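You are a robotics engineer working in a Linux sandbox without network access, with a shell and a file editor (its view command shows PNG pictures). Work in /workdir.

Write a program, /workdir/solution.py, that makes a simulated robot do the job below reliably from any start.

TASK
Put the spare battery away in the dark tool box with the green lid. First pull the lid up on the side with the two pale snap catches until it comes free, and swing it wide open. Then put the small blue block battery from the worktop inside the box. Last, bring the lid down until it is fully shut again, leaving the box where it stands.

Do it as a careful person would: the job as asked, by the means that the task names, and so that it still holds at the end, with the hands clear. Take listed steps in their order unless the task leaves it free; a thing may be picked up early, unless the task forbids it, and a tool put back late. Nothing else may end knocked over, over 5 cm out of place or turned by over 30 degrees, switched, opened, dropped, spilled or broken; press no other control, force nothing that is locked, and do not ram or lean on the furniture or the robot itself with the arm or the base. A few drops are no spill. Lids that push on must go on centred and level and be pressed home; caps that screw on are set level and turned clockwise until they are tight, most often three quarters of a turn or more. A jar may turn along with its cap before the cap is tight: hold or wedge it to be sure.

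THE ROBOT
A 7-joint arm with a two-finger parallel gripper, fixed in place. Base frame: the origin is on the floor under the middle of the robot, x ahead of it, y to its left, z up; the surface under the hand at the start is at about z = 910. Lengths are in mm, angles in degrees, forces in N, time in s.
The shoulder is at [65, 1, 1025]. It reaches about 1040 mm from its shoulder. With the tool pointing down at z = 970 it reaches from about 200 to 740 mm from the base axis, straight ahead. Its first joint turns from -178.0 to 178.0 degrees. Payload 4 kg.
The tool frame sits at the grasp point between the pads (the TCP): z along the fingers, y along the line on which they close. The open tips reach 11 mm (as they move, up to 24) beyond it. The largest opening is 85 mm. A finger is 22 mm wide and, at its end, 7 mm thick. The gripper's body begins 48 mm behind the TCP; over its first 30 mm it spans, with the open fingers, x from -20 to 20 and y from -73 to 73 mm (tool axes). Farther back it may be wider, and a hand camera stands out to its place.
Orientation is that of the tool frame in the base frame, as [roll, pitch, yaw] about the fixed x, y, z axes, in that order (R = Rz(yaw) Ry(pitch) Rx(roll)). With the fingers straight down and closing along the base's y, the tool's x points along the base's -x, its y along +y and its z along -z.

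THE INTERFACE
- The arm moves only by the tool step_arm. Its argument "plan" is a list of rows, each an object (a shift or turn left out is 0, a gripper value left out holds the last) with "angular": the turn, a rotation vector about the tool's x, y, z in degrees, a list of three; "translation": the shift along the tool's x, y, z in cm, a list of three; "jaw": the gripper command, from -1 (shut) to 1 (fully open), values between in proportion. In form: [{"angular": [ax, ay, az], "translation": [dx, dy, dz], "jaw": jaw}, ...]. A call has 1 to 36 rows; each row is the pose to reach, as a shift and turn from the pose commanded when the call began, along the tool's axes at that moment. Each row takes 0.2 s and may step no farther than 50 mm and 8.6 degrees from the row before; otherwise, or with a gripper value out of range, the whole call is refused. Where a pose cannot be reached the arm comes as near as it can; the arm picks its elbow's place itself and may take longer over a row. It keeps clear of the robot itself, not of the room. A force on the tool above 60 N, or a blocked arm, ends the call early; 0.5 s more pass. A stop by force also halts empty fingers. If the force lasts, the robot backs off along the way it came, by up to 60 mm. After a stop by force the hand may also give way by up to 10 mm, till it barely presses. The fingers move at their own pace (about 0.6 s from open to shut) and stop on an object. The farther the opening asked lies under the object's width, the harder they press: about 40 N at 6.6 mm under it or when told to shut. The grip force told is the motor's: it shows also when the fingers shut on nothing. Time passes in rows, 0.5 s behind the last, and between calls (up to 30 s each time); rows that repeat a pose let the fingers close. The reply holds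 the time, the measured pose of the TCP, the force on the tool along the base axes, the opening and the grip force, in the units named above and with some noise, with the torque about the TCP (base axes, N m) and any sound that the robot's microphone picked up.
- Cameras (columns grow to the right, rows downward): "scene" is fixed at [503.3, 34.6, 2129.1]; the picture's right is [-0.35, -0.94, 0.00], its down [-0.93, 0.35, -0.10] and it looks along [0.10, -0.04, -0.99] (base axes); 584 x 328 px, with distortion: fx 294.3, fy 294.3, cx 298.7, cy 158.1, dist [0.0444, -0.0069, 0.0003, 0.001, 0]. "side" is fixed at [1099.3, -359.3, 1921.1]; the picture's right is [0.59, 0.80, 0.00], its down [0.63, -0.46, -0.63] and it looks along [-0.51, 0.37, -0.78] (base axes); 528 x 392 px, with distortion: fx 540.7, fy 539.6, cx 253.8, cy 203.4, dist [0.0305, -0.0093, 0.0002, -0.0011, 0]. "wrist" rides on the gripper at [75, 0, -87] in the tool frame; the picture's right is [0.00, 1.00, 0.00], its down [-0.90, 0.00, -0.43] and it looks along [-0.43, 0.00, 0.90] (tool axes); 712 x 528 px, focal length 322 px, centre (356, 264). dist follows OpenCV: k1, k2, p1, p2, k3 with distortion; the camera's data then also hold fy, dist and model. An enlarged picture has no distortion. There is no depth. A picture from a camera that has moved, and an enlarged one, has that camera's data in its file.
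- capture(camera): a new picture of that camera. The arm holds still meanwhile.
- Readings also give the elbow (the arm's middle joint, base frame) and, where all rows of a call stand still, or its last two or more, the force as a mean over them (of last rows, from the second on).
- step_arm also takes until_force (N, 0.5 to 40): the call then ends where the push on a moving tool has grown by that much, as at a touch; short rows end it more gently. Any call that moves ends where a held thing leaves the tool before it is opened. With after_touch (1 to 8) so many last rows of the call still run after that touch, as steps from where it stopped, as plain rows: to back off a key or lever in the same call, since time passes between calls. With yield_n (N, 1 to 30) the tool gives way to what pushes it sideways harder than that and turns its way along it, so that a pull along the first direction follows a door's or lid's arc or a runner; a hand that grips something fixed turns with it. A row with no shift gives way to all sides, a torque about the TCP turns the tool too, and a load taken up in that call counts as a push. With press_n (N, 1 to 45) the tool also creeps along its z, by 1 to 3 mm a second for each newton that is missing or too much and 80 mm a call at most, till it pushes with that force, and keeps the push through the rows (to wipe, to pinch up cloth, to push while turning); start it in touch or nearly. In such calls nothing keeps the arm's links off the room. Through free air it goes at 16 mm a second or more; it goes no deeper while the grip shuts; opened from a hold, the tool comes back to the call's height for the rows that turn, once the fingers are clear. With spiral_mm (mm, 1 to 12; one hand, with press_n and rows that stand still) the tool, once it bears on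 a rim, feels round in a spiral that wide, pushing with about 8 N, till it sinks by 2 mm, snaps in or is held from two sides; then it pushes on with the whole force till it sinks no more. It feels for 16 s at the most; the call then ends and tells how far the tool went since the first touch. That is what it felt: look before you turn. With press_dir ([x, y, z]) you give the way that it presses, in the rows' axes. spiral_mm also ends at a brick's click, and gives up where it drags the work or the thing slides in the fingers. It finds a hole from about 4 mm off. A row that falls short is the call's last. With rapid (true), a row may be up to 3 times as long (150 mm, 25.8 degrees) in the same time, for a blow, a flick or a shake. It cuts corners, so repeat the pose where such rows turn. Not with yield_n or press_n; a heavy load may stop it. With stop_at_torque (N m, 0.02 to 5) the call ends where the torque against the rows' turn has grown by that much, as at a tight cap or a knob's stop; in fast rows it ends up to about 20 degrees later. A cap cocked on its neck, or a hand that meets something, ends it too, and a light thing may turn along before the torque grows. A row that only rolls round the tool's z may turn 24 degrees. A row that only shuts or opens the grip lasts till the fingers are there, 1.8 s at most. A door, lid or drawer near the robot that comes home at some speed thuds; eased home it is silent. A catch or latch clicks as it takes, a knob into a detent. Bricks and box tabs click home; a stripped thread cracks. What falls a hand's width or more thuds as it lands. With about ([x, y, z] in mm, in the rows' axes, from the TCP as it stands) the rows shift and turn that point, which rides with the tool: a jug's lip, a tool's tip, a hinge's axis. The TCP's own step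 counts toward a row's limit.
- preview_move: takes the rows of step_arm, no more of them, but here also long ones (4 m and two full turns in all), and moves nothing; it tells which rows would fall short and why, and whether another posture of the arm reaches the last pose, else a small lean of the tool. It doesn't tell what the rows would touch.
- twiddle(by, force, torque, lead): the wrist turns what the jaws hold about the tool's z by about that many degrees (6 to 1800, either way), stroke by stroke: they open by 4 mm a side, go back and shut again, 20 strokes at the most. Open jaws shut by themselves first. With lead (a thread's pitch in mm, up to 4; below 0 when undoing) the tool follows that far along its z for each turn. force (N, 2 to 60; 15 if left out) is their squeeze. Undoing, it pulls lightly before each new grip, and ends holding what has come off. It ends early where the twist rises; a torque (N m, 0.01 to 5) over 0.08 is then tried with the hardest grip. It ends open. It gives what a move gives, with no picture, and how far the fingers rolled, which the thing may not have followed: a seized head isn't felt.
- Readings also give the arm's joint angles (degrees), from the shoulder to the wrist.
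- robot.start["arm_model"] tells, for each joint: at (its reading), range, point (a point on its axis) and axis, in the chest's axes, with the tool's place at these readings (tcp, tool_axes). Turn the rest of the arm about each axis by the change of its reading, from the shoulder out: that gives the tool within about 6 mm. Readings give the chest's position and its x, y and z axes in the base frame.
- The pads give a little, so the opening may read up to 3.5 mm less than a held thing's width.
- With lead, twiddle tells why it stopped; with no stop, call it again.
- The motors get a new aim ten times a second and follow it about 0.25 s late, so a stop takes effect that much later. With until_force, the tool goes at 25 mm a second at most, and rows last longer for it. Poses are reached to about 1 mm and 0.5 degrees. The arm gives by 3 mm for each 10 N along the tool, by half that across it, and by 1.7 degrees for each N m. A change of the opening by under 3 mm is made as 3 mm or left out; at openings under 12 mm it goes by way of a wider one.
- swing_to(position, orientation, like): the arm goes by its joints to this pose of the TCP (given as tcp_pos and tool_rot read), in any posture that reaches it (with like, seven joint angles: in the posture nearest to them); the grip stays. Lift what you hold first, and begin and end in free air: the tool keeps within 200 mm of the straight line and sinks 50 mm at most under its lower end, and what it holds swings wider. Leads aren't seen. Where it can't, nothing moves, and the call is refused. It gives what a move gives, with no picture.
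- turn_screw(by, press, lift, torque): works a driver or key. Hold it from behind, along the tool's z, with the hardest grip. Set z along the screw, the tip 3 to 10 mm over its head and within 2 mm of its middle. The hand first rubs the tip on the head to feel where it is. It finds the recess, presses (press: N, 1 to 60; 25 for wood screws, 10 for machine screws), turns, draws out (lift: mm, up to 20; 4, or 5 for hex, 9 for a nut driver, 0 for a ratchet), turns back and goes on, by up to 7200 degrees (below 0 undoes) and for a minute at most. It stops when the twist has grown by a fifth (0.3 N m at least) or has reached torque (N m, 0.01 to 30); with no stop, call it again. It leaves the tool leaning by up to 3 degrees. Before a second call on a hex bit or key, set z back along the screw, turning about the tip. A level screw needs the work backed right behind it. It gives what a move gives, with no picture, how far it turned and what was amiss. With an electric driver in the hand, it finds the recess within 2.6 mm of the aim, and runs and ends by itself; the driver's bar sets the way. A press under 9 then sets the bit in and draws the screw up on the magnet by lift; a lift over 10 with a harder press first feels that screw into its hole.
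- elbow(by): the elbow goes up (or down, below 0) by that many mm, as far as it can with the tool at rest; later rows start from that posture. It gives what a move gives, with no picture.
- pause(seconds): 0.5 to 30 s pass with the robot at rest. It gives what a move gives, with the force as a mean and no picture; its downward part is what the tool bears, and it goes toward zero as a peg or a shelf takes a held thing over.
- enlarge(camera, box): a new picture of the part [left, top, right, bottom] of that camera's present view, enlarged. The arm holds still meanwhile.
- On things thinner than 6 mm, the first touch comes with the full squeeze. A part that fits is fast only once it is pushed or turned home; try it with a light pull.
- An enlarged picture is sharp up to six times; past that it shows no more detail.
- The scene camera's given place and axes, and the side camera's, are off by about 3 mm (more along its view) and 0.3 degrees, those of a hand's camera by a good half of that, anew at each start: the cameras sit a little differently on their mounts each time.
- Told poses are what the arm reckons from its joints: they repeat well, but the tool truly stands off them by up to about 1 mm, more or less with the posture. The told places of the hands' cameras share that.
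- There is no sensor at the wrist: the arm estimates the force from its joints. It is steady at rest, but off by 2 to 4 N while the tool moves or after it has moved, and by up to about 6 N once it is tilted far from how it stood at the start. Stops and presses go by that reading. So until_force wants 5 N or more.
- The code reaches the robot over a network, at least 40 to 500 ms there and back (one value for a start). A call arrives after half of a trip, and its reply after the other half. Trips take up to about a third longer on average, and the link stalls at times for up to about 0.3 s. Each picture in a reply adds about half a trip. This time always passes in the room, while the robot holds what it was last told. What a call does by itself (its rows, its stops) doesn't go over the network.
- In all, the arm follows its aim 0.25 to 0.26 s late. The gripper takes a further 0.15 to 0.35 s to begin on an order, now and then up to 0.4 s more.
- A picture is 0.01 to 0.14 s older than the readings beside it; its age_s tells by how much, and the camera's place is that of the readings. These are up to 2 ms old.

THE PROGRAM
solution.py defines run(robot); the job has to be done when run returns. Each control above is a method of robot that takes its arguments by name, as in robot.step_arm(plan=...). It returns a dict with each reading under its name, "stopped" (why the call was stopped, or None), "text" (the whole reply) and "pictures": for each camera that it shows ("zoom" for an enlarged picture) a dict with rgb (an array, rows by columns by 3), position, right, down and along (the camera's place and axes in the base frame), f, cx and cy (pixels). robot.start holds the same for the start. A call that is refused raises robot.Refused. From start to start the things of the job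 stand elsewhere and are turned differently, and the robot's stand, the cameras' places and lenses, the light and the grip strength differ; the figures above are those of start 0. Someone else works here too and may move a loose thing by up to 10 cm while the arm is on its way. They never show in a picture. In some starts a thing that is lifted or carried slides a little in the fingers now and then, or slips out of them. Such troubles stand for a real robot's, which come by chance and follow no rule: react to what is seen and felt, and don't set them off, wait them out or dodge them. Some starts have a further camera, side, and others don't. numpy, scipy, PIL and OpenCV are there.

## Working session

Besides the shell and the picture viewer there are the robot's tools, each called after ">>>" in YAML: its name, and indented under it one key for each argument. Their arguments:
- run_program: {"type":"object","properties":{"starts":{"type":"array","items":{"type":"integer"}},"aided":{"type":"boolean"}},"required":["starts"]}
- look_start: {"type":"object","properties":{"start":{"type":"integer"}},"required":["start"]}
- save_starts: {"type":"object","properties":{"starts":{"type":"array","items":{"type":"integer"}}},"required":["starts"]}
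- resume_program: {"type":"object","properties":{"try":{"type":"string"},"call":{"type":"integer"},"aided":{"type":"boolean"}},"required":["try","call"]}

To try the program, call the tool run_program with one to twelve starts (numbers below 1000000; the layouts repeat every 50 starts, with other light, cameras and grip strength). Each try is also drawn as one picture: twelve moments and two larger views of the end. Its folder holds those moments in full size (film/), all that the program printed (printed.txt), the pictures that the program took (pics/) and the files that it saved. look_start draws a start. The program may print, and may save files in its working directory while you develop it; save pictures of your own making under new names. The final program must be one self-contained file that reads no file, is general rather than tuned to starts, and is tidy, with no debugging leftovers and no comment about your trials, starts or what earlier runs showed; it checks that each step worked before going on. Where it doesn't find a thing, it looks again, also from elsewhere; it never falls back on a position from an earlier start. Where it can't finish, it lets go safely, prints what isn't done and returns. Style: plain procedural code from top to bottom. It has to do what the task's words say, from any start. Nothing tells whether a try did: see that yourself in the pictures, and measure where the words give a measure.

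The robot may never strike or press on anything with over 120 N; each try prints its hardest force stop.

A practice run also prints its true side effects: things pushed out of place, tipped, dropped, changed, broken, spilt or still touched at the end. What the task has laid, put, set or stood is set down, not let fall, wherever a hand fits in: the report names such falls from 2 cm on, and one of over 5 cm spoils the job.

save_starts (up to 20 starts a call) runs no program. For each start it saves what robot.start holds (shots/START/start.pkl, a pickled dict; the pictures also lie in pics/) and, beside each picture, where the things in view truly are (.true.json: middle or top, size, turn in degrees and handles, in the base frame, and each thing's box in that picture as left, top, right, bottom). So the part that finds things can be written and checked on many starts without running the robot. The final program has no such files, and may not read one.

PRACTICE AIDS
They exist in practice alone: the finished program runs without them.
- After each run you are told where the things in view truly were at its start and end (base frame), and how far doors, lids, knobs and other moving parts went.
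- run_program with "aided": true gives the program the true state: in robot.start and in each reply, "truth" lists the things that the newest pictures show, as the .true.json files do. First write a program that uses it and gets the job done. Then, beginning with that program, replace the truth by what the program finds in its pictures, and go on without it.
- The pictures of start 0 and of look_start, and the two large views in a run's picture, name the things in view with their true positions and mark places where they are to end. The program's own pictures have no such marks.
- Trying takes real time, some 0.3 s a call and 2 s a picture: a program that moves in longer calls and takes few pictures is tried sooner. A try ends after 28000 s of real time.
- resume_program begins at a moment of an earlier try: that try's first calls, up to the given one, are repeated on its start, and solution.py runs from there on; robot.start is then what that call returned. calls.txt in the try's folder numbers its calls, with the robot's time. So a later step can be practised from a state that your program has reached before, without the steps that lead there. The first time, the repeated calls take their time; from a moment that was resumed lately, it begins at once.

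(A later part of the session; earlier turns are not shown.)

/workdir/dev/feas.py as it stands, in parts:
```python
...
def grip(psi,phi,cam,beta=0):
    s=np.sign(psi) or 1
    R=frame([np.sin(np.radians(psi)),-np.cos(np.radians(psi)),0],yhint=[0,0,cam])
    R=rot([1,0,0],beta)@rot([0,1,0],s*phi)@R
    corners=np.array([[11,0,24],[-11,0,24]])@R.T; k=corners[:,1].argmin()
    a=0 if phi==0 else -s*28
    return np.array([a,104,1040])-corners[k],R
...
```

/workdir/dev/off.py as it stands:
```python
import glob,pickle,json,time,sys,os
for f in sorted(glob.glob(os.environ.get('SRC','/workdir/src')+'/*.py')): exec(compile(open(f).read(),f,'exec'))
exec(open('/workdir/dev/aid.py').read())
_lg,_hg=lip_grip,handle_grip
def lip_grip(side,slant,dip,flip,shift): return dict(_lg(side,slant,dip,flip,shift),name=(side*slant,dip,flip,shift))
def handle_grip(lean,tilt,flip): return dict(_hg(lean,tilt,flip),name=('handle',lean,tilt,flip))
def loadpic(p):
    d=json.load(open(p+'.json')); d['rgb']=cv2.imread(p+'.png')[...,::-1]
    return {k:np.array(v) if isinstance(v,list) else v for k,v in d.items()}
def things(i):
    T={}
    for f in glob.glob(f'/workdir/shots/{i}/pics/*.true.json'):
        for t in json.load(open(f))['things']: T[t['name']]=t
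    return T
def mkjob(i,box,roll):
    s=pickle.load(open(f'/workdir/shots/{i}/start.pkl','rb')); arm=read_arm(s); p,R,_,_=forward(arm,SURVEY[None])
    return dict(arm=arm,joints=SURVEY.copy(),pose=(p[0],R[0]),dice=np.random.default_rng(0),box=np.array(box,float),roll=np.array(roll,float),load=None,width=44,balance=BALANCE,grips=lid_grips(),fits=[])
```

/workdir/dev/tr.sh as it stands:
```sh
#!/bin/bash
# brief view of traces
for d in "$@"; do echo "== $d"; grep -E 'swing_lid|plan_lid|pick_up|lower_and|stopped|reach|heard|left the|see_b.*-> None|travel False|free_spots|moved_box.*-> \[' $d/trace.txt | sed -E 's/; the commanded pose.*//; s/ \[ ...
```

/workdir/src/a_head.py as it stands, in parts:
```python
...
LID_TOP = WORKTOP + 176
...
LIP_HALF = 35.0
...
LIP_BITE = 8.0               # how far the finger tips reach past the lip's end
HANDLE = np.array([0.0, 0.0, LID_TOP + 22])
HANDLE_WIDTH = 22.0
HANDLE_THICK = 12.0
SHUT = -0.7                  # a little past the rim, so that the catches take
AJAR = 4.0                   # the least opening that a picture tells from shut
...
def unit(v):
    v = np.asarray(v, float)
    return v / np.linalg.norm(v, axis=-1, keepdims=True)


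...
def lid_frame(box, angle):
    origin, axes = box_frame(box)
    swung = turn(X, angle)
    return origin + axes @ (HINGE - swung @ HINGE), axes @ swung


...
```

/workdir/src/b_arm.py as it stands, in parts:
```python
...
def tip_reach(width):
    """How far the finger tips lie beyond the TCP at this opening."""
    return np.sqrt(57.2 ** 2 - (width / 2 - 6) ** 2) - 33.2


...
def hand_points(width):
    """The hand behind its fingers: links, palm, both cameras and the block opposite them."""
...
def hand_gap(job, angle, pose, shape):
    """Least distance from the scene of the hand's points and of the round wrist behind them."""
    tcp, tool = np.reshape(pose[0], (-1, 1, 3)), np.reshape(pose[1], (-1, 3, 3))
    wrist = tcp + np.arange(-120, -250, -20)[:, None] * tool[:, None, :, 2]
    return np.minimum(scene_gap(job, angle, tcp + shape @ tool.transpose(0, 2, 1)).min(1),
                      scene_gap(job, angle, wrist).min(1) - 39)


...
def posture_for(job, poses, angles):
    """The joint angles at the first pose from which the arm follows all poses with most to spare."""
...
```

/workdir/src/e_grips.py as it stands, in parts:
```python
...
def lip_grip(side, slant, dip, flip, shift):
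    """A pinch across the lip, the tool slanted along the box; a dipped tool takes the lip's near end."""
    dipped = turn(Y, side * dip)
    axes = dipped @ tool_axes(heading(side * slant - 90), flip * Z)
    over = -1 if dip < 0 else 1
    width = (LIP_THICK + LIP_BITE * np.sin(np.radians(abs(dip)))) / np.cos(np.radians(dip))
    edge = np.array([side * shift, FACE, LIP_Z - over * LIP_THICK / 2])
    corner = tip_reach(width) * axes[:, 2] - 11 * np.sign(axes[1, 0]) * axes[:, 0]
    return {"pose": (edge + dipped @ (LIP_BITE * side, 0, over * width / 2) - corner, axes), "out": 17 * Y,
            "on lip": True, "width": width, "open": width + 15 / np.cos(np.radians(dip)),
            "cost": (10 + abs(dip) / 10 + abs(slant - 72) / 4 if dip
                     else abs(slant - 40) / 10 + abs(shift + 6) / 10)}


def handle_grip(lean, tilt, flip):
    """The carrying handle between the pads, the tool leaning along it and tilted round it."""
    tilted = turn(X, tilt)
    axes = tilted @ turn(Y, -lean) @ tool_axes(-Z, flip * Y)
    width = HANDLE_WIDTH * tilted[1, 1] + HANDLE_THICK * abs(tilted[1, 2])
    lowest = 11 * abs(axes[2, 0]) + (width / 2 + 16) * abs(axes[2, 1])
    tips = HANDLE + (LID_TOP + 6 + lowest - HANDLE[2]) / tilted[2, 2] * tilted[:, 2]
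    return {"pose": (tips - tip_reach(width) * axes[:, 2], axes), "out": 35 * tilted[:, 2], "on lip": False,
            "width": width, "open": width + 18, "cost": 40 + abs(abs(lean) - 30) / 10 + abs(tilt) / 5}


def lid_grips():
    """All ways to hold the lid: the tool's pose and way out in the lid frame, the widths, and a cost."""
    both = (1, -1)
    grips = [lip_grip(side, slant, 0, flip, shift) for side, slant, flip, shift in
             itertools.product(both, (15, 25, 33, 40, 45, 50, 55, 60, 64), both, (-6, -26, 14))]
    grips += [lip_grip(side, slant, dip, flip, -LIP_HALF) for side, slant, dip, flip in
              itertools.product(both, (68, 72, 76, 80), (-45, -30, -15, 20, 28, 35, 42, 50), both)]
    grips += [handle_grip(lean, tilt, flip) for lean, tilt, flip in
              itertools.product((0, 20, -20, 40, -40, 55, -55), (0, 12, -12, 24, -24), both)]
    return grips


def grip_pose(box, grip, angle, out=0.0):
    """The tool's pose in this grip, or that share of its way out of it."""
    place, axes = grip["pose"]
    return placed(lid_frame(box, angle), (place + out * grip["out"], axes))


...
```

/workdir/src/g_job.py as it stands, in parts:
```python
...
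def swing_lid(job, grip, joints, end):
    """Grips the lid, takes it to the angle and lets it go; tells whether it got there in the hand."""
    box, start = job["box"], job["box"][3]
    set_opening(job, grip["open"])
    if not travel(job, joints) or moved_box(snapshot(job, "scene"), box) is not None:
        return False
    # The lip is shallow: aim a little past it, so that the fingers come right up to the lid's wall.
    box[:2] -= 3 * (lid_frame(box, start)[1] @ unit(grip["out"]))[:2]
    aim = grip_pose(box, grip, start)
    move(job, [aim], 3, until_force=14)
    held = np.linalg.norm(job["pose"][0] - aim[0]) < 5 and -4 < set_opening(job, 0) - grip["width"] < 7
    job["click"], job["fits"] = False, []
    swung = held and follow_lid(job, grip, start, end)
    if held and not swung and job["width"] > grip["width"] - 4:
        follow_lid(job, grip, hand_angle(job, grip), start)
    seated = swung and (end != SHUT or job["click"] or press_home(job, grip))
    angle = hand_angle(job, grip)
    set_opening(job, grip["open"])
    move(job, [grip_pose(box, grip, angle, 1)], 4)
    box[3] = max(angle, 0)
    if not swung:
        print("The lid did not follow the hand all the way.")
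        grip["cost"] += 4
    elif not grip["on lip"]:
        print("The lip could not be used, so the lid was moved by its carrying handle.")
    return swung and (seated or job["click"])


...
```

>>> run_program:
  starts: [34,84,62,68,75,60]
  aided: true

```text
start 34: the program ran to its end; ended at 417 s after 210 calls; force stops 0; side effects: none; picture: runs/030_start34/film.png
truly, at the start (base frame, mm): tool box lid middle [724.0, -121.0, 1077.0], turned to -0.0 degrees (shut 0.0, open 105.0); new battery middle [484.0, 81.0, 918.0], turned -49.0 degrees; tool box middle [723.0, -121.0, 971.0], turned 89.0 degrees
truly, at the end (base frame, mm): tool box lid middle [726.0, -122.0, 1077.0], turned to -0.0 degrees (shut 0.0, open 105.0); new battery middle [737.0, -112.0, 922.0], turned -76.0 degrees; tool box middle [725.0, -122.0, 971.0], turned 89.0 degrees
truly, parts that move: tool box lid turns from 0 (shut) to 105 (open) degrees: -0 at the start, -0 to 105 on the way, -0 at the end; cutlery drawer slides from 0 (shut) to 430 (open) mm: 0 at the start, 0 to 0 on the way, 0 at the end; utensil drawer slides from 0 (shut) to 430 (open) mm: 0 at the start, 0 to 0 on the way, 0 at the end; microwave time dial turns from 0 (shut) to 300 (open) degrees: 0 at the start, 0 to 0 on the way, 0 at the end; microwave stop button slides from 0 (shut) to 2 (open) mm: -0 at the start, -0 to -0 on the way, -0 at the end; microwave door turns from 0 (shut) to 95 (open) degrees: 0 at the start, 0 to 0 on the way, 0 at the end; microwave start button slides from 0 (shut) to 2 (open) mm: -0 at the start, -0 to -0 on the way, -0 at the end; tea towel drawer slides from 0 (shut) to 430 (open) mm: 0 at the start, 0 to 0 on the way, 0 at the end
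The lid did not follow the hand all the way.
The lip could not be used, so the lid was moved by its carrying handle.
The lip could not be used, so the lid was moved by its carrying handle.
Done: the battery is in the tool box and the lid is shut.

start 84: the program ran to its end; ended at 474 s after 227 calls; force stops 0; side effects: none; picture: runs/030_start84/film.png
truly, at the start (base frame, mm): tool box lid middle [724.0, -121.0, 1077.0], turned to -0.0 degrees (shut 0.0, open 105.0); new battery middle [484.0, 81.0, 918.0], turned -49.0 degrees; tool box middle [723.0, -121.0, 971.0], turned 89.0 degrees
truly, at the end (base frame, mm): tool box lid middle [729.0, -121.0, 1077.0], turned to -0.0 degrees (shut 0.0, open 105.0); new battery middle [737.0, -107.0, 922.0], turned -76.0 degrees; tool box middle [728.0, -121.0, 971.0], turned 89.0 degrees
truly, parts that move: tool box lid turns from 0 (shut) to 105 (open) degrees: -0 at the start, -0 to 105 on the way, -0 at the end; microwave door turns from 0 (shut) to 95 (open) degrees: 0 at the start, 0 to 0 on the way, 0 at the end; microwave stop button slides from 0 (shut) to 2 (open) mm: -0 at the start, -0 to -0 on the way, -0 at the end; microwave time dial turns from 0 (shut) to 300 (open) degrees: 0 at the start, 0 to 0 on the way, 0 at the end; microwave start button slides from 0 (shut) to 2 (open) mm: -0 at the start, -0 to -0 on the way, -0 at the end
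The lip could not be used, so the lid was moved by its carrying handle.
The lip could not be used, so the lid was moved by its carrying handle.
Done: the battery is in the tool box and the lid is shut.

start 62: the program ran to its end; ended at 366 s after 201 calls; force stops 0; side effects: none; picture: runs/030_start62/film.png
truly, at the start (base frame, mm): tool box lid middle [529.0, -41.0, 1077.0], turned to -0.0 degrees (shut 0.0, open 105.0); new battery middle [537.0, 124.0, 918.0], turned -152.0 degrees; tool box middle [529.0, -40.0, 971.0], turned 5.0 degrees
truly, at the end (base frame, mm): tool box lid middle [529.0, -39.0, 1077.0], turned to -0.0 degrees (shut 0.0, open 105.0); new battery middle [528.0, -37.0, 922.0], turned -145.0 degrees; tool box middle [529.0, -38.0, 971.0], turned 5.0 degrees
truly, parts that move: tool box lid turns from 0 (shut) to 105 (open) degrees: -0 at the start, -0 to 105 on the way, -0 at the end; cutlery drawer slides from 0 (shut) to 430 (open) mm: 0 at the start, 0 to 0 on the way, 0 at the end; plate drawer slides from 0 (shut) to 430 (open) mm: 0 at the start, 0 to 0 on the way, 0 at the end; microwave door turns from 0 (shut) to 95 (open) degrees: 0 at the start, 0 to 0 on the way, 0 at the end; microwave time dial turns from 0 (shut) to 300 (open) degrees: 0 at the start, 0 to 0 on the way, 0 at the end; microwave stop button slides from 0 (shut) to 2 (open) mm: -0 at the start, -0 to -0 on the way, -0 at the end; microwave start button slides from 0 (shut) to 2 (open) mm: -0 at the start, -0 to -0 on the way, -0 at the end; front side wall socket switch turns from 0 (shut) to 16 (open) degrees: 16 at the start, 16 to 16 on the way, 16 at the end
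Done: the battery is in the tool box and the lid is shut.

start 68: the program ran to its end; ended at 256 s after 145 calls; force stops 0; side effects: none; picture: runs/030_start68/film.png
truly, at the start (base frame, mm): tool box lid middle [824.0, -172.0, 1077.0], turned to -0.0 degrees (shut 0.0, open 105.0); new battery middle [605.0, 12.0, 918.0], turned -95.0 degrees; tool box middle [824.0, -171.0, 971.0], turned 12.0 degrees; roasting trivet middle [745.0, 200.0, 922.0], turned -90.0 degrees
truly, at the end (base frame, mm): tool box lid middle [824.0, -172.0, 1077.0], turned to -0.0 degrees (shut 0.0, open 105.0); new battery middle [787.0, -178.0, 922.0], turned 12.0 degrees; tool box middle [824.0, -171.0, 971.0], turned 12.0 degrees
truly, parts that move: tool box lid turns from 0 (shut) to 105 (open) degrees: -0 at the start, -0 to 105 on the way, -0 at the end; microwave door turns from 0 (shut) to 95 (open) degrees: 0 at the start, 0 to 0 on the way, 0 at the end; microwave time dial turns from 0 (shut) to 300 (open) degrees: 0 at the start, 0 to 0 on the way, 0 at the end; microwave stop button slides from 0 (shut) to 2 (open) mm: -0 at the start, -0 to -0 on the way, -0 at the end; microwave start button slides from 0 (shut) to 2 (open) mm: -0 at the start, -0 to -0 on the way, -0 at the end; front side wall socket switch turns from 0 (shut) to 16 (open) degrees: 16 at the start, 16 to 16 on the way, 16 at the end; back side wall socket switch turns from 0 (shut) to 16 (open) degrees: 16 at the start, 16 to 16 on the way, 16 at the end; pepper mill head turns from 0 (shut) to 360 (open) degrees: -0 at the start, -0 to -0 on the way, -0 at the end
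The lip could not be used, so the lid was moved by its carrying handle.
The lip could not be used, so the lid was moved by its carrying handle.
Done: the battery is in the tool box and the lid is shut.

start 75: the program ran to its end; ended at 265 s after 164 calls; force stops 0; side effects: none; picture: runs/030_start75/film.png
truly, at the start (base frame, mm): tool box lid middle [766.0, -161.0, 1077.0], turned to -0.0 degrees (shut 0.0, open 105.0); new battery middle [699.0, 10.0, 918.0], turned 155.0 degrees; tool box middle [766.0, -160.0, 971.0], turned -5.0 degrees; utensil drawer middle [665.0, -296.0, 800.0], slid to 0.0 (shut 0.0, open 430.0)
truly, at the end (base frame, mm): tool box lid middle [766.0, -161.0, 1077.0], turned to -0.0 degrees (shut 0.0, open 105.0); new battery middle [689.0, -153.0, 922.0], turned 175.0 degrees; tool box middle [766.0, -160.0, 971.0], turned -5.0 degrees
truly, parts that move: tool box lid turns from 0 (shut) to 105 (open) degrees: -0 at the start, -0 to 105 on the way, -0 at the end; utensil drawer slides from 0 (shut) to 430 (open) mm: 0 at the start, 0 to 0 on the way, 0 at the end; microwave start button slides from 0 (shut) to 2 (open) mm: -0 at the start, -0 to -0 on the way, -0 at the end; microwave stop button slides from 0 (shut) to 2 (open) mm: -0 at the start, -0 to -0 on the way, -0 at the end; microwave time dial turns from 0 (shut) to 300 (open) degrees: 0 at the start, 0 to 0 on the way, 0 at the end; microwave door turns from 0 (shut) to 95 (open) degrees: 0 at the start, 0 to 0 on the way, 0 at the end
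Done: the battery is in the tool box and the lid is shut.

start 60: the program ran to its end; ended at 324 s after 185 calls; force stops 0; side effects: none; picture: runs/030_start60/film.png
truly, at the start (base frame, mm): tool box lid middle [490.0, -167.0, 1077.0], turned to -0.0 degrees (shut 0.0, open 105.0); new battery middle [413.0, 267.0, 918.0], turned 6.0 degrees; tool box middle [491.0, -167.0, 971.0], turned -85.0 degrees; utensil drawer middle [615.0, -296.0, 800.0], slid to 0.0 (shut 0.0, open 430.0); roasting trivet middle [745.0, 200.0, 922.0], turned -90.0 degrees
truly, at the end (base frame, mm): tool box lid middle [498.0, -166.0, 1077.0], turned to -0.0 degrees (shut 0.0, open 105.0); new battery middle [487.0, -166.0, 922.0], turned 49.0 degrees; tool box middle [499.0, -166.0, 971.0], turned -85.0 degrees
truly, parts that move: tool box lid turns from 0 (shut) to 105 (open) degrees: -0 at the start, -0 to 105 on the way, -0 at the end; utensil drawer slides from 0 (shut) to 430 (open) mm: 0 at the start, 0 to 0 on the way, 0 at the end; cutlery drawer slides from 0 (shut) to 430 (open) mm: 0 at the start, 0 to 0 on the way, 0 at the end; microwave door turns from 0 (shut) to 95 (open) degrees: 0 at the start, 0 to 0 on the way, 0 at the end; plate drawer slides from 0 (shut) to 430 (open) mm: 0 at the start, 0 to 0 on the way, 0 at the end; tea towel drawer slides from 0 (shut) to 430 (open) mm: 0 at the start, 0 to 0 on the way, 0 at the end; front side wall socket switch turns from 0 (shut) to 16 (open) degrees: 16 at the start, 16 to 16 on the way, 16 at the end; microwave time dial turns from 0 (shut) to 300 (open) degrees: 0 at the start, 0 to 0 on the way, 0 at the end
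Done: the battery is in the tool box and the lid is shut.
```

```bash
cd /workdir && W=150 bash dev/tr.sh runs/030_start34 runs/030_start84 runs/030_start62 runs/030_start75 runs/030_start60; grep -B8 -A3 'swing_lid  -> False' runs/030_start34/trace.txt | cut -c1-260
```

```text
== runs/030_start34
 plan ('handle', -20, 24, 1) 103) 
 swing_lid -> False box [ 724.5 -120.5 269.3 0. ] TRUE lid -0 box [725, -121] 89
 plan ('handle', 40, 12, 1) 69) 
 swing_lid -> True box [ 724.5 -117.3 269.2 69. ] TRUE lid 68 box [723, -121] 90
 plan (72, 35, -1, -35) 103) 
 swing_lid -> True box [ 722.2 -119.3 269.3 103. ] TRUE lid 105 box [723, -122] 90
pick_up -> True [[575, 134, 963], -49, 0]
lower_and_release -> True [[734, -111, 922], -75, 0]
 plan (72, 35, -1, -35) 69) 
 swing_lid -> True box [ 718.5 -119. 269.8 69. ] TRUE lid 69.7 box [723, -122] 90
 plan ('handle', 40, 12, 1) -0.7) 
 . t 392.2 [721.4, -103.9, 1123.6] w 22.4 F [0.6, 2.5, -4.8] heard: click
 swing_lid -> True box [ 724.3 -119. 269.7 0. ] TRUE lid -0 box [725, -122] 89
== runs/030_start84
 plan ('handle', 40, 12, 1) 69) 
 swing_lid -> True box [ 721.5 -119.8 269.1 69. ] TRUE lid 67.8 box [722, -121] 89
 plan (72, 35, -1, -35) 103) 
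 swing_lid -> True box [ 719.1 -120. 269. 103. ] TRUE lid 105 box [722, -121] 89
pick_up -> False [[514, 2, 918], -57, 0]
pick_up -> True [[487, 43, 982], -57, 0]
 . t 279.4 [725.7, -87.9, 950] w 26 F [1.5, -2.3, 4.1] touch r12
lower_and_release -> True [[731, -107, 922], -75, 0]
 plan (72, 35, -1, -35) 69) 
 swing_lid -> True box [ 715.8 -120.7 269.2 69. ] TRUE lid 74 box [722, -121] 89
 plan ('handle', 55, 12, -1) -0.7) 
 . t 439 [725.1, -100.3, 1117] w 22.4 F [-1.3, -2.9, 1.3] heard: click
 swing_lid -> True box [ 724.2 -119.8 269.2 0. ] TRUE lid -0 box [728, -121] 89
== runs/030_start62
free_spots ( {foot=[536.8 125.3 910. ] yaw=28.2 size=[45.5 26. 17. ]}) -> <arr> 
pick_up -> True [[538, 125, 963], -152, 0]
 . t 130.6 [532.8, 307.6, 936.4] w 48.7 F [-0.4, 0.8, 0.5] touch r15
lower_and_release -> True [[538, 305, 918], -115, 0]
 plan (-40, 0, 1, -6) 103) 
 swing_lid -> True box [528. -36.3 184.8 103. ] TRUE lid 105 box [529, -39] 5
pick_up -> True [[538, 306, 962], -115, 0]
 . t 275.9 [528.4, -36.3, 940.8] w 26 F [-1.4, 0.7, 0.1] touch r15
lower_and_release -> True [[528, -37, 922], -145, 0]
 plan (-40, 0, 1, -6) -0.7) 
 . t 323.7 [534.6, -167.8, 1040.1] w 8 F [-1.7, 1.6, 8] heard: click
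 swing_lid -> True box [528.7 -36.9 184.8 0. ] TRUE lid -0 box [529, -38] 5
== runs/030_start75
free_spots ( {foot=[699. 9.2 910. ] yaw=154.9 size=[45.5 26. 17. ]}) -> <arr> 
pick_up -> True [[664, 26, 989], 156, 1]
lower_and_release -> True [[580, 190, 918], 160, 0]
 plan (-60, 0, -1, -6) 103) 
 swing_lid -> True box [ 767.7 -157.2 174.9 103. ] TRUE lid 105 box [766, -160] -5
pick_up -> True [[579, 189, 963], 160, 0]
 . t 202.5 [687.8, -153, 951.9] w 26 F [-2.1, 0.9, 2] touch r12
lower_and_release -> True [[689, -153, 922], 175, 0]
 plan (-60, 0, -1, -6) -0.7) 
 . t 239.9 [745.2, -284.2, 1040.3] w 8.1 F [-3.1, 4.8, 4.9] heard: click
 swing_lid -> True box [ 769.1 -160.4 175. 0. ] TRUE lid -0 box [766, -160] -5
== runs/030_start60
 plan (25, 0, -1, 14) 69) 
 swing_lid -> True box [ 496.8 -168. 94.7 69. ] TRUE lid 67.1 box [496, -166] -85
 plan (-72, -15, -1, -35) 103) 
 swing_lid -> True box [ 499. -167. 94.3 103. ] TRUE lid 105 box [496, -166] -85
pick_up -> True [[505, 214, 963], 6, 0]
 . t 197.1 [486.1, -164, 942.6] w 25.9 F [1.2, 0.7, 2.3] touch r15
lower_and_release -> True [[484, -166, 922], 49, 0]
 plan (-72, -15, -1, -35) 69.1) 
 swing_lid -> True box [ 496.6 -167. 94.4 69.1] TRUE lid 67.5 box [496, -166] -85
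 plan (25, 0, 1, 14) -0.7) 
 . t 291.3 [368, -154.7, 1043.4] w 10 F [0.4, 0.9, 4.7] touch r5
 . t 296.3 [351.5, -156.4, 1039.5] w 23.5 F [0.5, -0.1, 1.2] heard: click
 swing_lid -> True box [ 499.8 -166.7 94.3 0. ] TRUE lid -0 box [499, -166] -85
  plan_swing ( 0.0 69.0) -> (-23.4 ('handle', 40, 12, 1) [ 8.9 47.2  0.9 28.3 41.1 97.7 84.8]) [4.1s] 
  plan_swing ( 69.0 103.0) -> (6.5 (72, 35, -1, -35.0) [ 16.3  32.3  -2.6  50.9  61.7  86.4 119.4]) [3.0s] 
 plan_lid ( 103.0) -> (('handle', -20, 24, 1) [-41.1  49.3 -69.6  36.3  28.4  89.1  94.1] 103.0) [12.7s] 
  travel True 7 calls [ 700.3 -128.2 1159.3] [-41.  49. -70.  36.  28.  89.  94.]
  picture 7 scene
  moved_box (<pic> [ 723.3 -120.4  269.3    0. ]) -> None [0.0s] 
     . t 100.8 [714.2, -128.1, 1126.1] w 20.5 F [-4.0, -0.4, 1.4]  
  hand_angle ( ('handle', -20, 24, 1)) -> 0.0 [0.0s] 
 swing_lid  -> False [2.1s] box [ 724.5 -120.5  269.3    0. ] TRUE lid -0.0 box [725.0, -121.0, 971.0] 89.0 bat [[484.0, 81.0, 918.0], -49.0, 0]
  picture 8 scene
  moved_box (<pic> [ 724.5 -120.5  269.3    0. ]) -> None [0.0s] 
  travel True 3 calls [ 533.5  -41.  1371.1] [-21.  16. -50.  37.  37. 105.  -6.]
```

View /workdir/runs/030_start34/film.png

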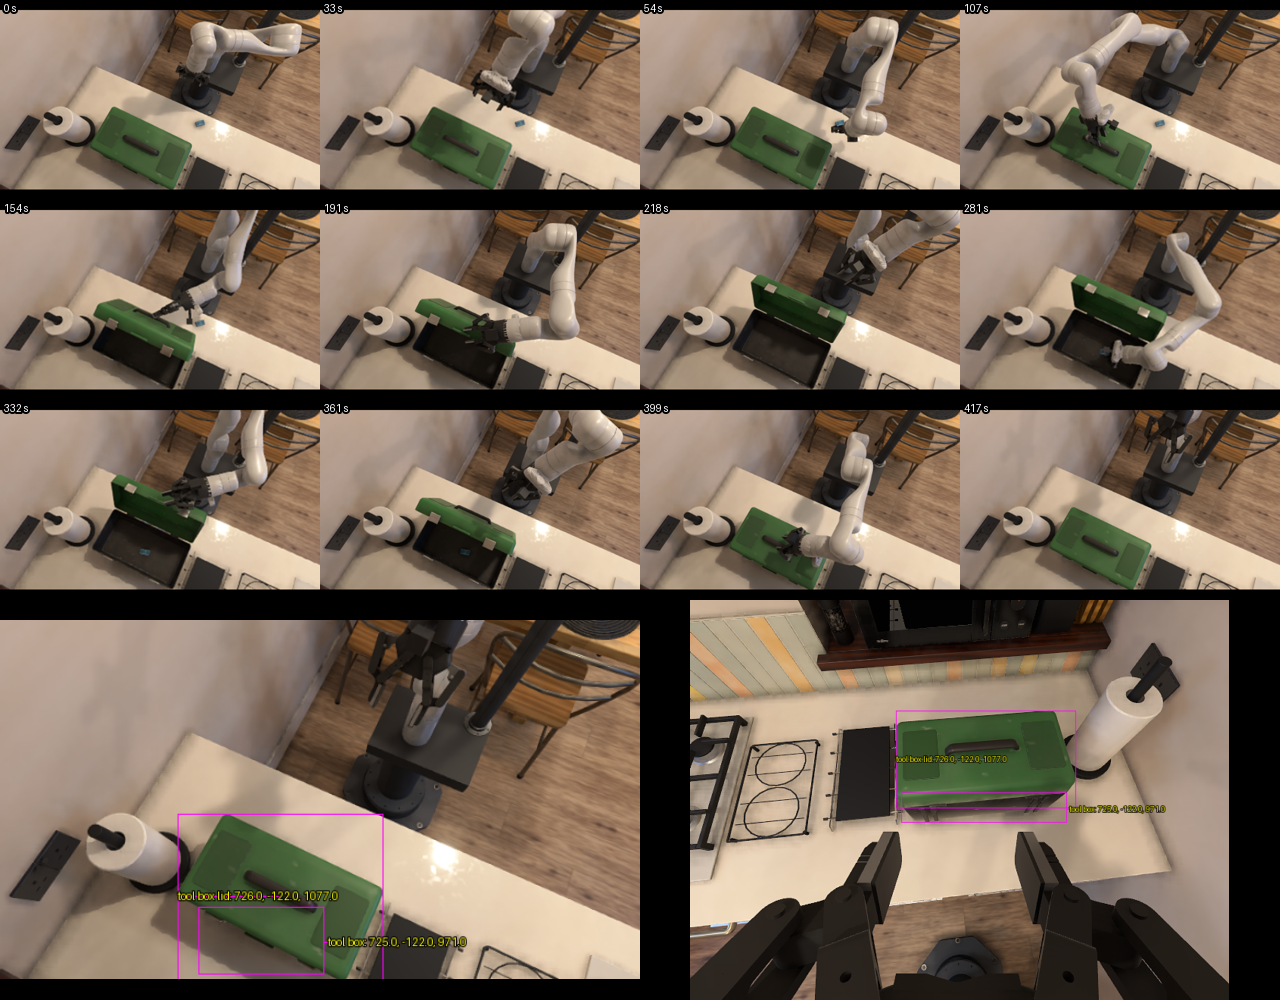

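```bash
cd /workdir && python3 - <<'EOF'
def sub(f,a,b):
    s=open(f).read(); assert s.count(a)==1,(f,a,s.count(a)); open(f,'w').write(s.replace(a,b))
E='src/e_grips.py'
sub(E,'''    width = HANDLE_WIDTH * tilted[1, 1] + HANDLE_THICK * abs(tilted[1, 2])
    lowest = 11 * abs(axes[2, 0]) + (width / 2 + 16) * abs(axes[2, 1])
    tips = HANDLE + (LID_TOP + 6 + lowest - HANDLE[2]) / tilted[2, 2] * tilted[:, 2]
    return {"pose": (tips - tip_reach(width) * axes[:, 2], axes), "out": 35 * tilted[:, 2], "on lip": False,
            "width": width, "open": width + 18, "cost": 40 + abs(abs(lean) - 30) / 10 + abs(tilt) / 5}
''','''    lowest = 11 * abs(axes[2, 0]) + (HANDLE_WIDTH / 2 + 16) * abs(axes[2, 1])
    tips = HANDLE + (LID_TOP + 3 + lowest - HANDLE[2]) / tilted[2, 2] * tilted[:, 2]
    return {"pose": (tips - tip_reach(HANDLE_WIDTH) * axes[:, 2], axes), "out": 35 * tilted[:, 2], "on lip": False,
            "width": HANDLE_WIDTH, "open": HANDLE_WIDTH + 18, "cost": 40 + abs(abs(lean) - 30) / 10 + abs(tilt) / 3}
''')
sub('src/a_head.py','''LID_TOP + 22])
HANDLE_WIDTH = 22.0
HANDLE_THICK = 12.0
''','''LID_TOP + 17])
HANDLE_WIDTH = 22.0
''')
EOF
cat > dev/q6.py <<'EOF'
exec(open('/workdir/dev/off.py').read())
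LAY=pickle.load(open('/workdir/dev/lay40.pkl','rb'))
for i in map(int,sys.argv[1:]):
    b,r,_,_=LAY[i]; job=mkjob(i,b,r); res=[]
    for side,slant,dip,flip in itertools.product((1,-1),(64,68,70,72,74,76,78,80,83,86),(0,10,20,28,35,42,50,56,62),(1,-1)):
        g=lip_grip(side,slant,dip,flip,-LIP_HALF)
        for end in (103,69,6):
            ang=[0]+list(np.linspace(0,end,int(end/8)+2))+[end]; poses=[grip_pose(b,g,a,k in (0,len(ang)-1)) for k,a in enumerate(ang)]
            sh=hand_points(g['open']); gaps=[hand_gap(job,a,p,sh)[0] for p,a in zip(poses,ang)]
            if min(gaps)>-12:
                q,sp=posture_for(job,poses,ang)
                if q is not None: res.append((round(min(gaps),1),int(np.argmin(gaps)),round(sp),end,g['name'])); break
    print(i,b,r); [print('  ',x) for x in sorted(res,reverse=True)[:8]]
EOF
export OMP_NUM_THREADS=1 OPENBLAS_NUM_THREADS=1; (python3 dev/q6.py 18 > dev/c1.txt & python3 dev/q6.py 22 > dev/c2.txt; wait); cat dev/c1.txt dev/c2.txt
```

```text
18 [ 824.  -171.  -167.8   -0. ] [ 730. -460.]
   (np.float64(-1.5), 0, 10, 103, (-83, 42, 1, -35.0))
   (np.float64(-3.6), 10, 14, 103, (-86, 35, 1, -35.0))
   (np.float64(-3.7), 14, 3, 103, (-86, 50, 1, -35.0))
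   (np.float64(-3.8), 9, 15, 103, (-86, 42, 1, -35.0))
   (np.float64(-4.1), 0, 9, 103, (-83, 35, 1, -35.0))
   (np.float64(-6.7), 0, 5, 103, (-80, 42, 1, -35.0))
   (np.float64(-6.9), 6, 12, 103, (-83, 28, 1, -35.0))
   (np.float64(-7.9), 14, 17, 103, (-86, 28, 1, -35.0))
22 [ 725.  -208.  -163.4   -0. ] [ 730. -460.]
   (np.float64(-6.5), 0, 20, 103, (-86, 35, 1, -35.0))
   (np.float64(-7.6), 0, 19, 103, (-83, 28, 1, -35.0))
   (np.float64(-7.9), 14, 17, 103, (-86, 28, 1, -35.0))
   (np.float64(-11.2), 0, 20, 103, (-86, 42, 1, -35.0))
```

```bash
cd /workdir && python3 - <<'EOF'
def sub(f,a,b):
    s=open(f).read(); assert s.count(a)==1,(f,a,s.count(a)); open(f,'w').write(s.replace(a,b))
E='src/e_grips.py'
sub(E,'''    return {"pose": (edge + dipped @ (LIP_BITE * side, 0, over * width / 2) - corner, axes), "out": 17 * Y,
''','''    out = 17 * Y if slant < 80 else 7 * Y - 14 * axes[:, 2]
    return {"pose": (edge + dipped @ (LIP_BITE * side, 0, over * width / 2) - corner, axes), "out": out,
''')
sub(E,'(68, 72, 76, 80), (-45','(68, 72, 76, 80, 83), (-45')
sub('src/g_job.py','''    # The lip is shallow: aim a little past it, so that the fingers come right up to the lid's wall.
    box[:2] -= 3 * (lid_frame(box, start)[1] @ unit(grip["out"]))[:2]
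''','''    if grip["on lip"]:
        # The lip is shallow: aim a little past it, so that the fingers come right up to the lid's wall.
        box[:2] -= 3 * lid_frame(box, start)[1][:2, 1]
''')
EOF
sed -i 's/(64,68,70,72,74,76,78,80,83,86),(0,10,20,28,35,42,50,56,62),(1,-1)/(78,80,82,83,84,85),(20,24,28,32,35,38,42,50),(1,)/; s/res.append((round(min(gaps),1),/res.append((float(round(min(gaps),1)),np.round(gaps).astype(int).tolist(),/' dev/q6.py
export OMP_NUM_THREADS=1 OPENBLAS_NUM_THREADS=1; (python3 dev/q6.py 18 > dev/c1.txt & python3 dev/q6.py 22 > dev/c2.txt; wait); cat dev/c1.txt dev/c2.txt
```

```text
18 [ 824.  -171.  -167.8   -0. ] [ 730. -460.]
   (-0.1, [2, 0, 0, 0, 0, 0, 0, 0, 0, 0, 0, 0, 0, 0, 0, 8], 12, 14, 103, (-82, 42, 1, -35.0))
   (-0.9, [4, -1, -1, -1, -1, -1, -1, -1, -1, -1, -1, -1, -1, -1, -1, 7], 4, 16, 103, (-83, 42, 1, -35.0))
   (-1.7, [6, -2, -2, -2, -2, -2, -2, -2, -2, -2, -2, -2, -2, -2, -2, 6], 13, 3, 103, (-84, 50, 1, -35.0))
   (-1.8, [6, -2, -2, -2, -2, -2, -2, -2, -2, -2, -2, -2, -2, -2, -2, 6], 9, 15, 103, (-84, 42, 1, -35.0))
   (-1.9, [6, -2, -2, -2, -2, -2, -2, -2, -2, -2, -2, -2, -2, -2, -2, 6], 12, 16, 103, (-84, 38, 1, -35.0))
   (-1.9, [3, -2, -2, -2, -2, -2, -2, -2, -2, -2, -2, -2, -2, -2, -2, 7], 3, 14, 103, (-83, 38, 1, -35.0))
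   (-1.9, [1, -2, -2, -2, -2, -2, -2, -2, -2, -2, -2, -2, -2, -2, -2, 8], 3, 13, 103, (-82, 38, 1, -35.0))
   (-2.4, [1, -2, -2, -2, -2, -2, -2, -2, -2, -2, -2, -2, -2, -2, -2, 6], 9, 13, 103, (-82, 35, 1, -35.0))
22 [ 725.  -208.  -163.4   -0. ] [ 730. -460.]
   (-1.9, [0, -2, -2, -2, -2, -2, -2, -2, -2, -2, -2, -2, -2, -2, -2, 6], 6, 20, 103, (-84, 38, 1, -35.0))
   (-1.9, [-2, -2, -2, -2, -2, -2, -2, -2, -2, -2, -2, -2, -2, -2, -2, 7], 0, 20, 103, (-83, 38, 1, -35.0))
   (-2.4, [1, -2, -2, -2, -2, -2, -2, -2, -2, -2, -2, -2, -2, -2, -2, 5], 12, 20, 103, (-82, 32, 1, -35.0))
   (-2.4, [-2, -2, -2, -2, -2, -2, -2, -2, -2, -2, -2, -2, -2, -2, -2, 6], 13, 20, 103, (-82, 35, 1, -35.0))
   (-2.7, [3, -3, -3, -3, -3, -3, -3, -3, -3, -3, -3, -3, -3, -3, -3, 4], 13, 20, 103, (-85, 38, 1, -35.0))
   (-2.7, [-1, -3, -3, -3, -3, -3, -3, -3, -3, -3, -3, -3, -3, -3, -3, 4], 14, 19, 103, (-85, 42, 1, -35.0))
   (-2.9, [2, -3, -3, -3, -3, -3, -3, -3, -3, -3, -3, -3, -3, -3, -3, 2], 7, 20, 103, (-85, 35, 1, -35.0))
   (-2.9, [1, -3, -3, -3, -3, -3, -3, -3, -3, -3, -3, -3, -3, -3, -3, 1], 6, 17, 103, (-85, 32, 1, -35.0))
```

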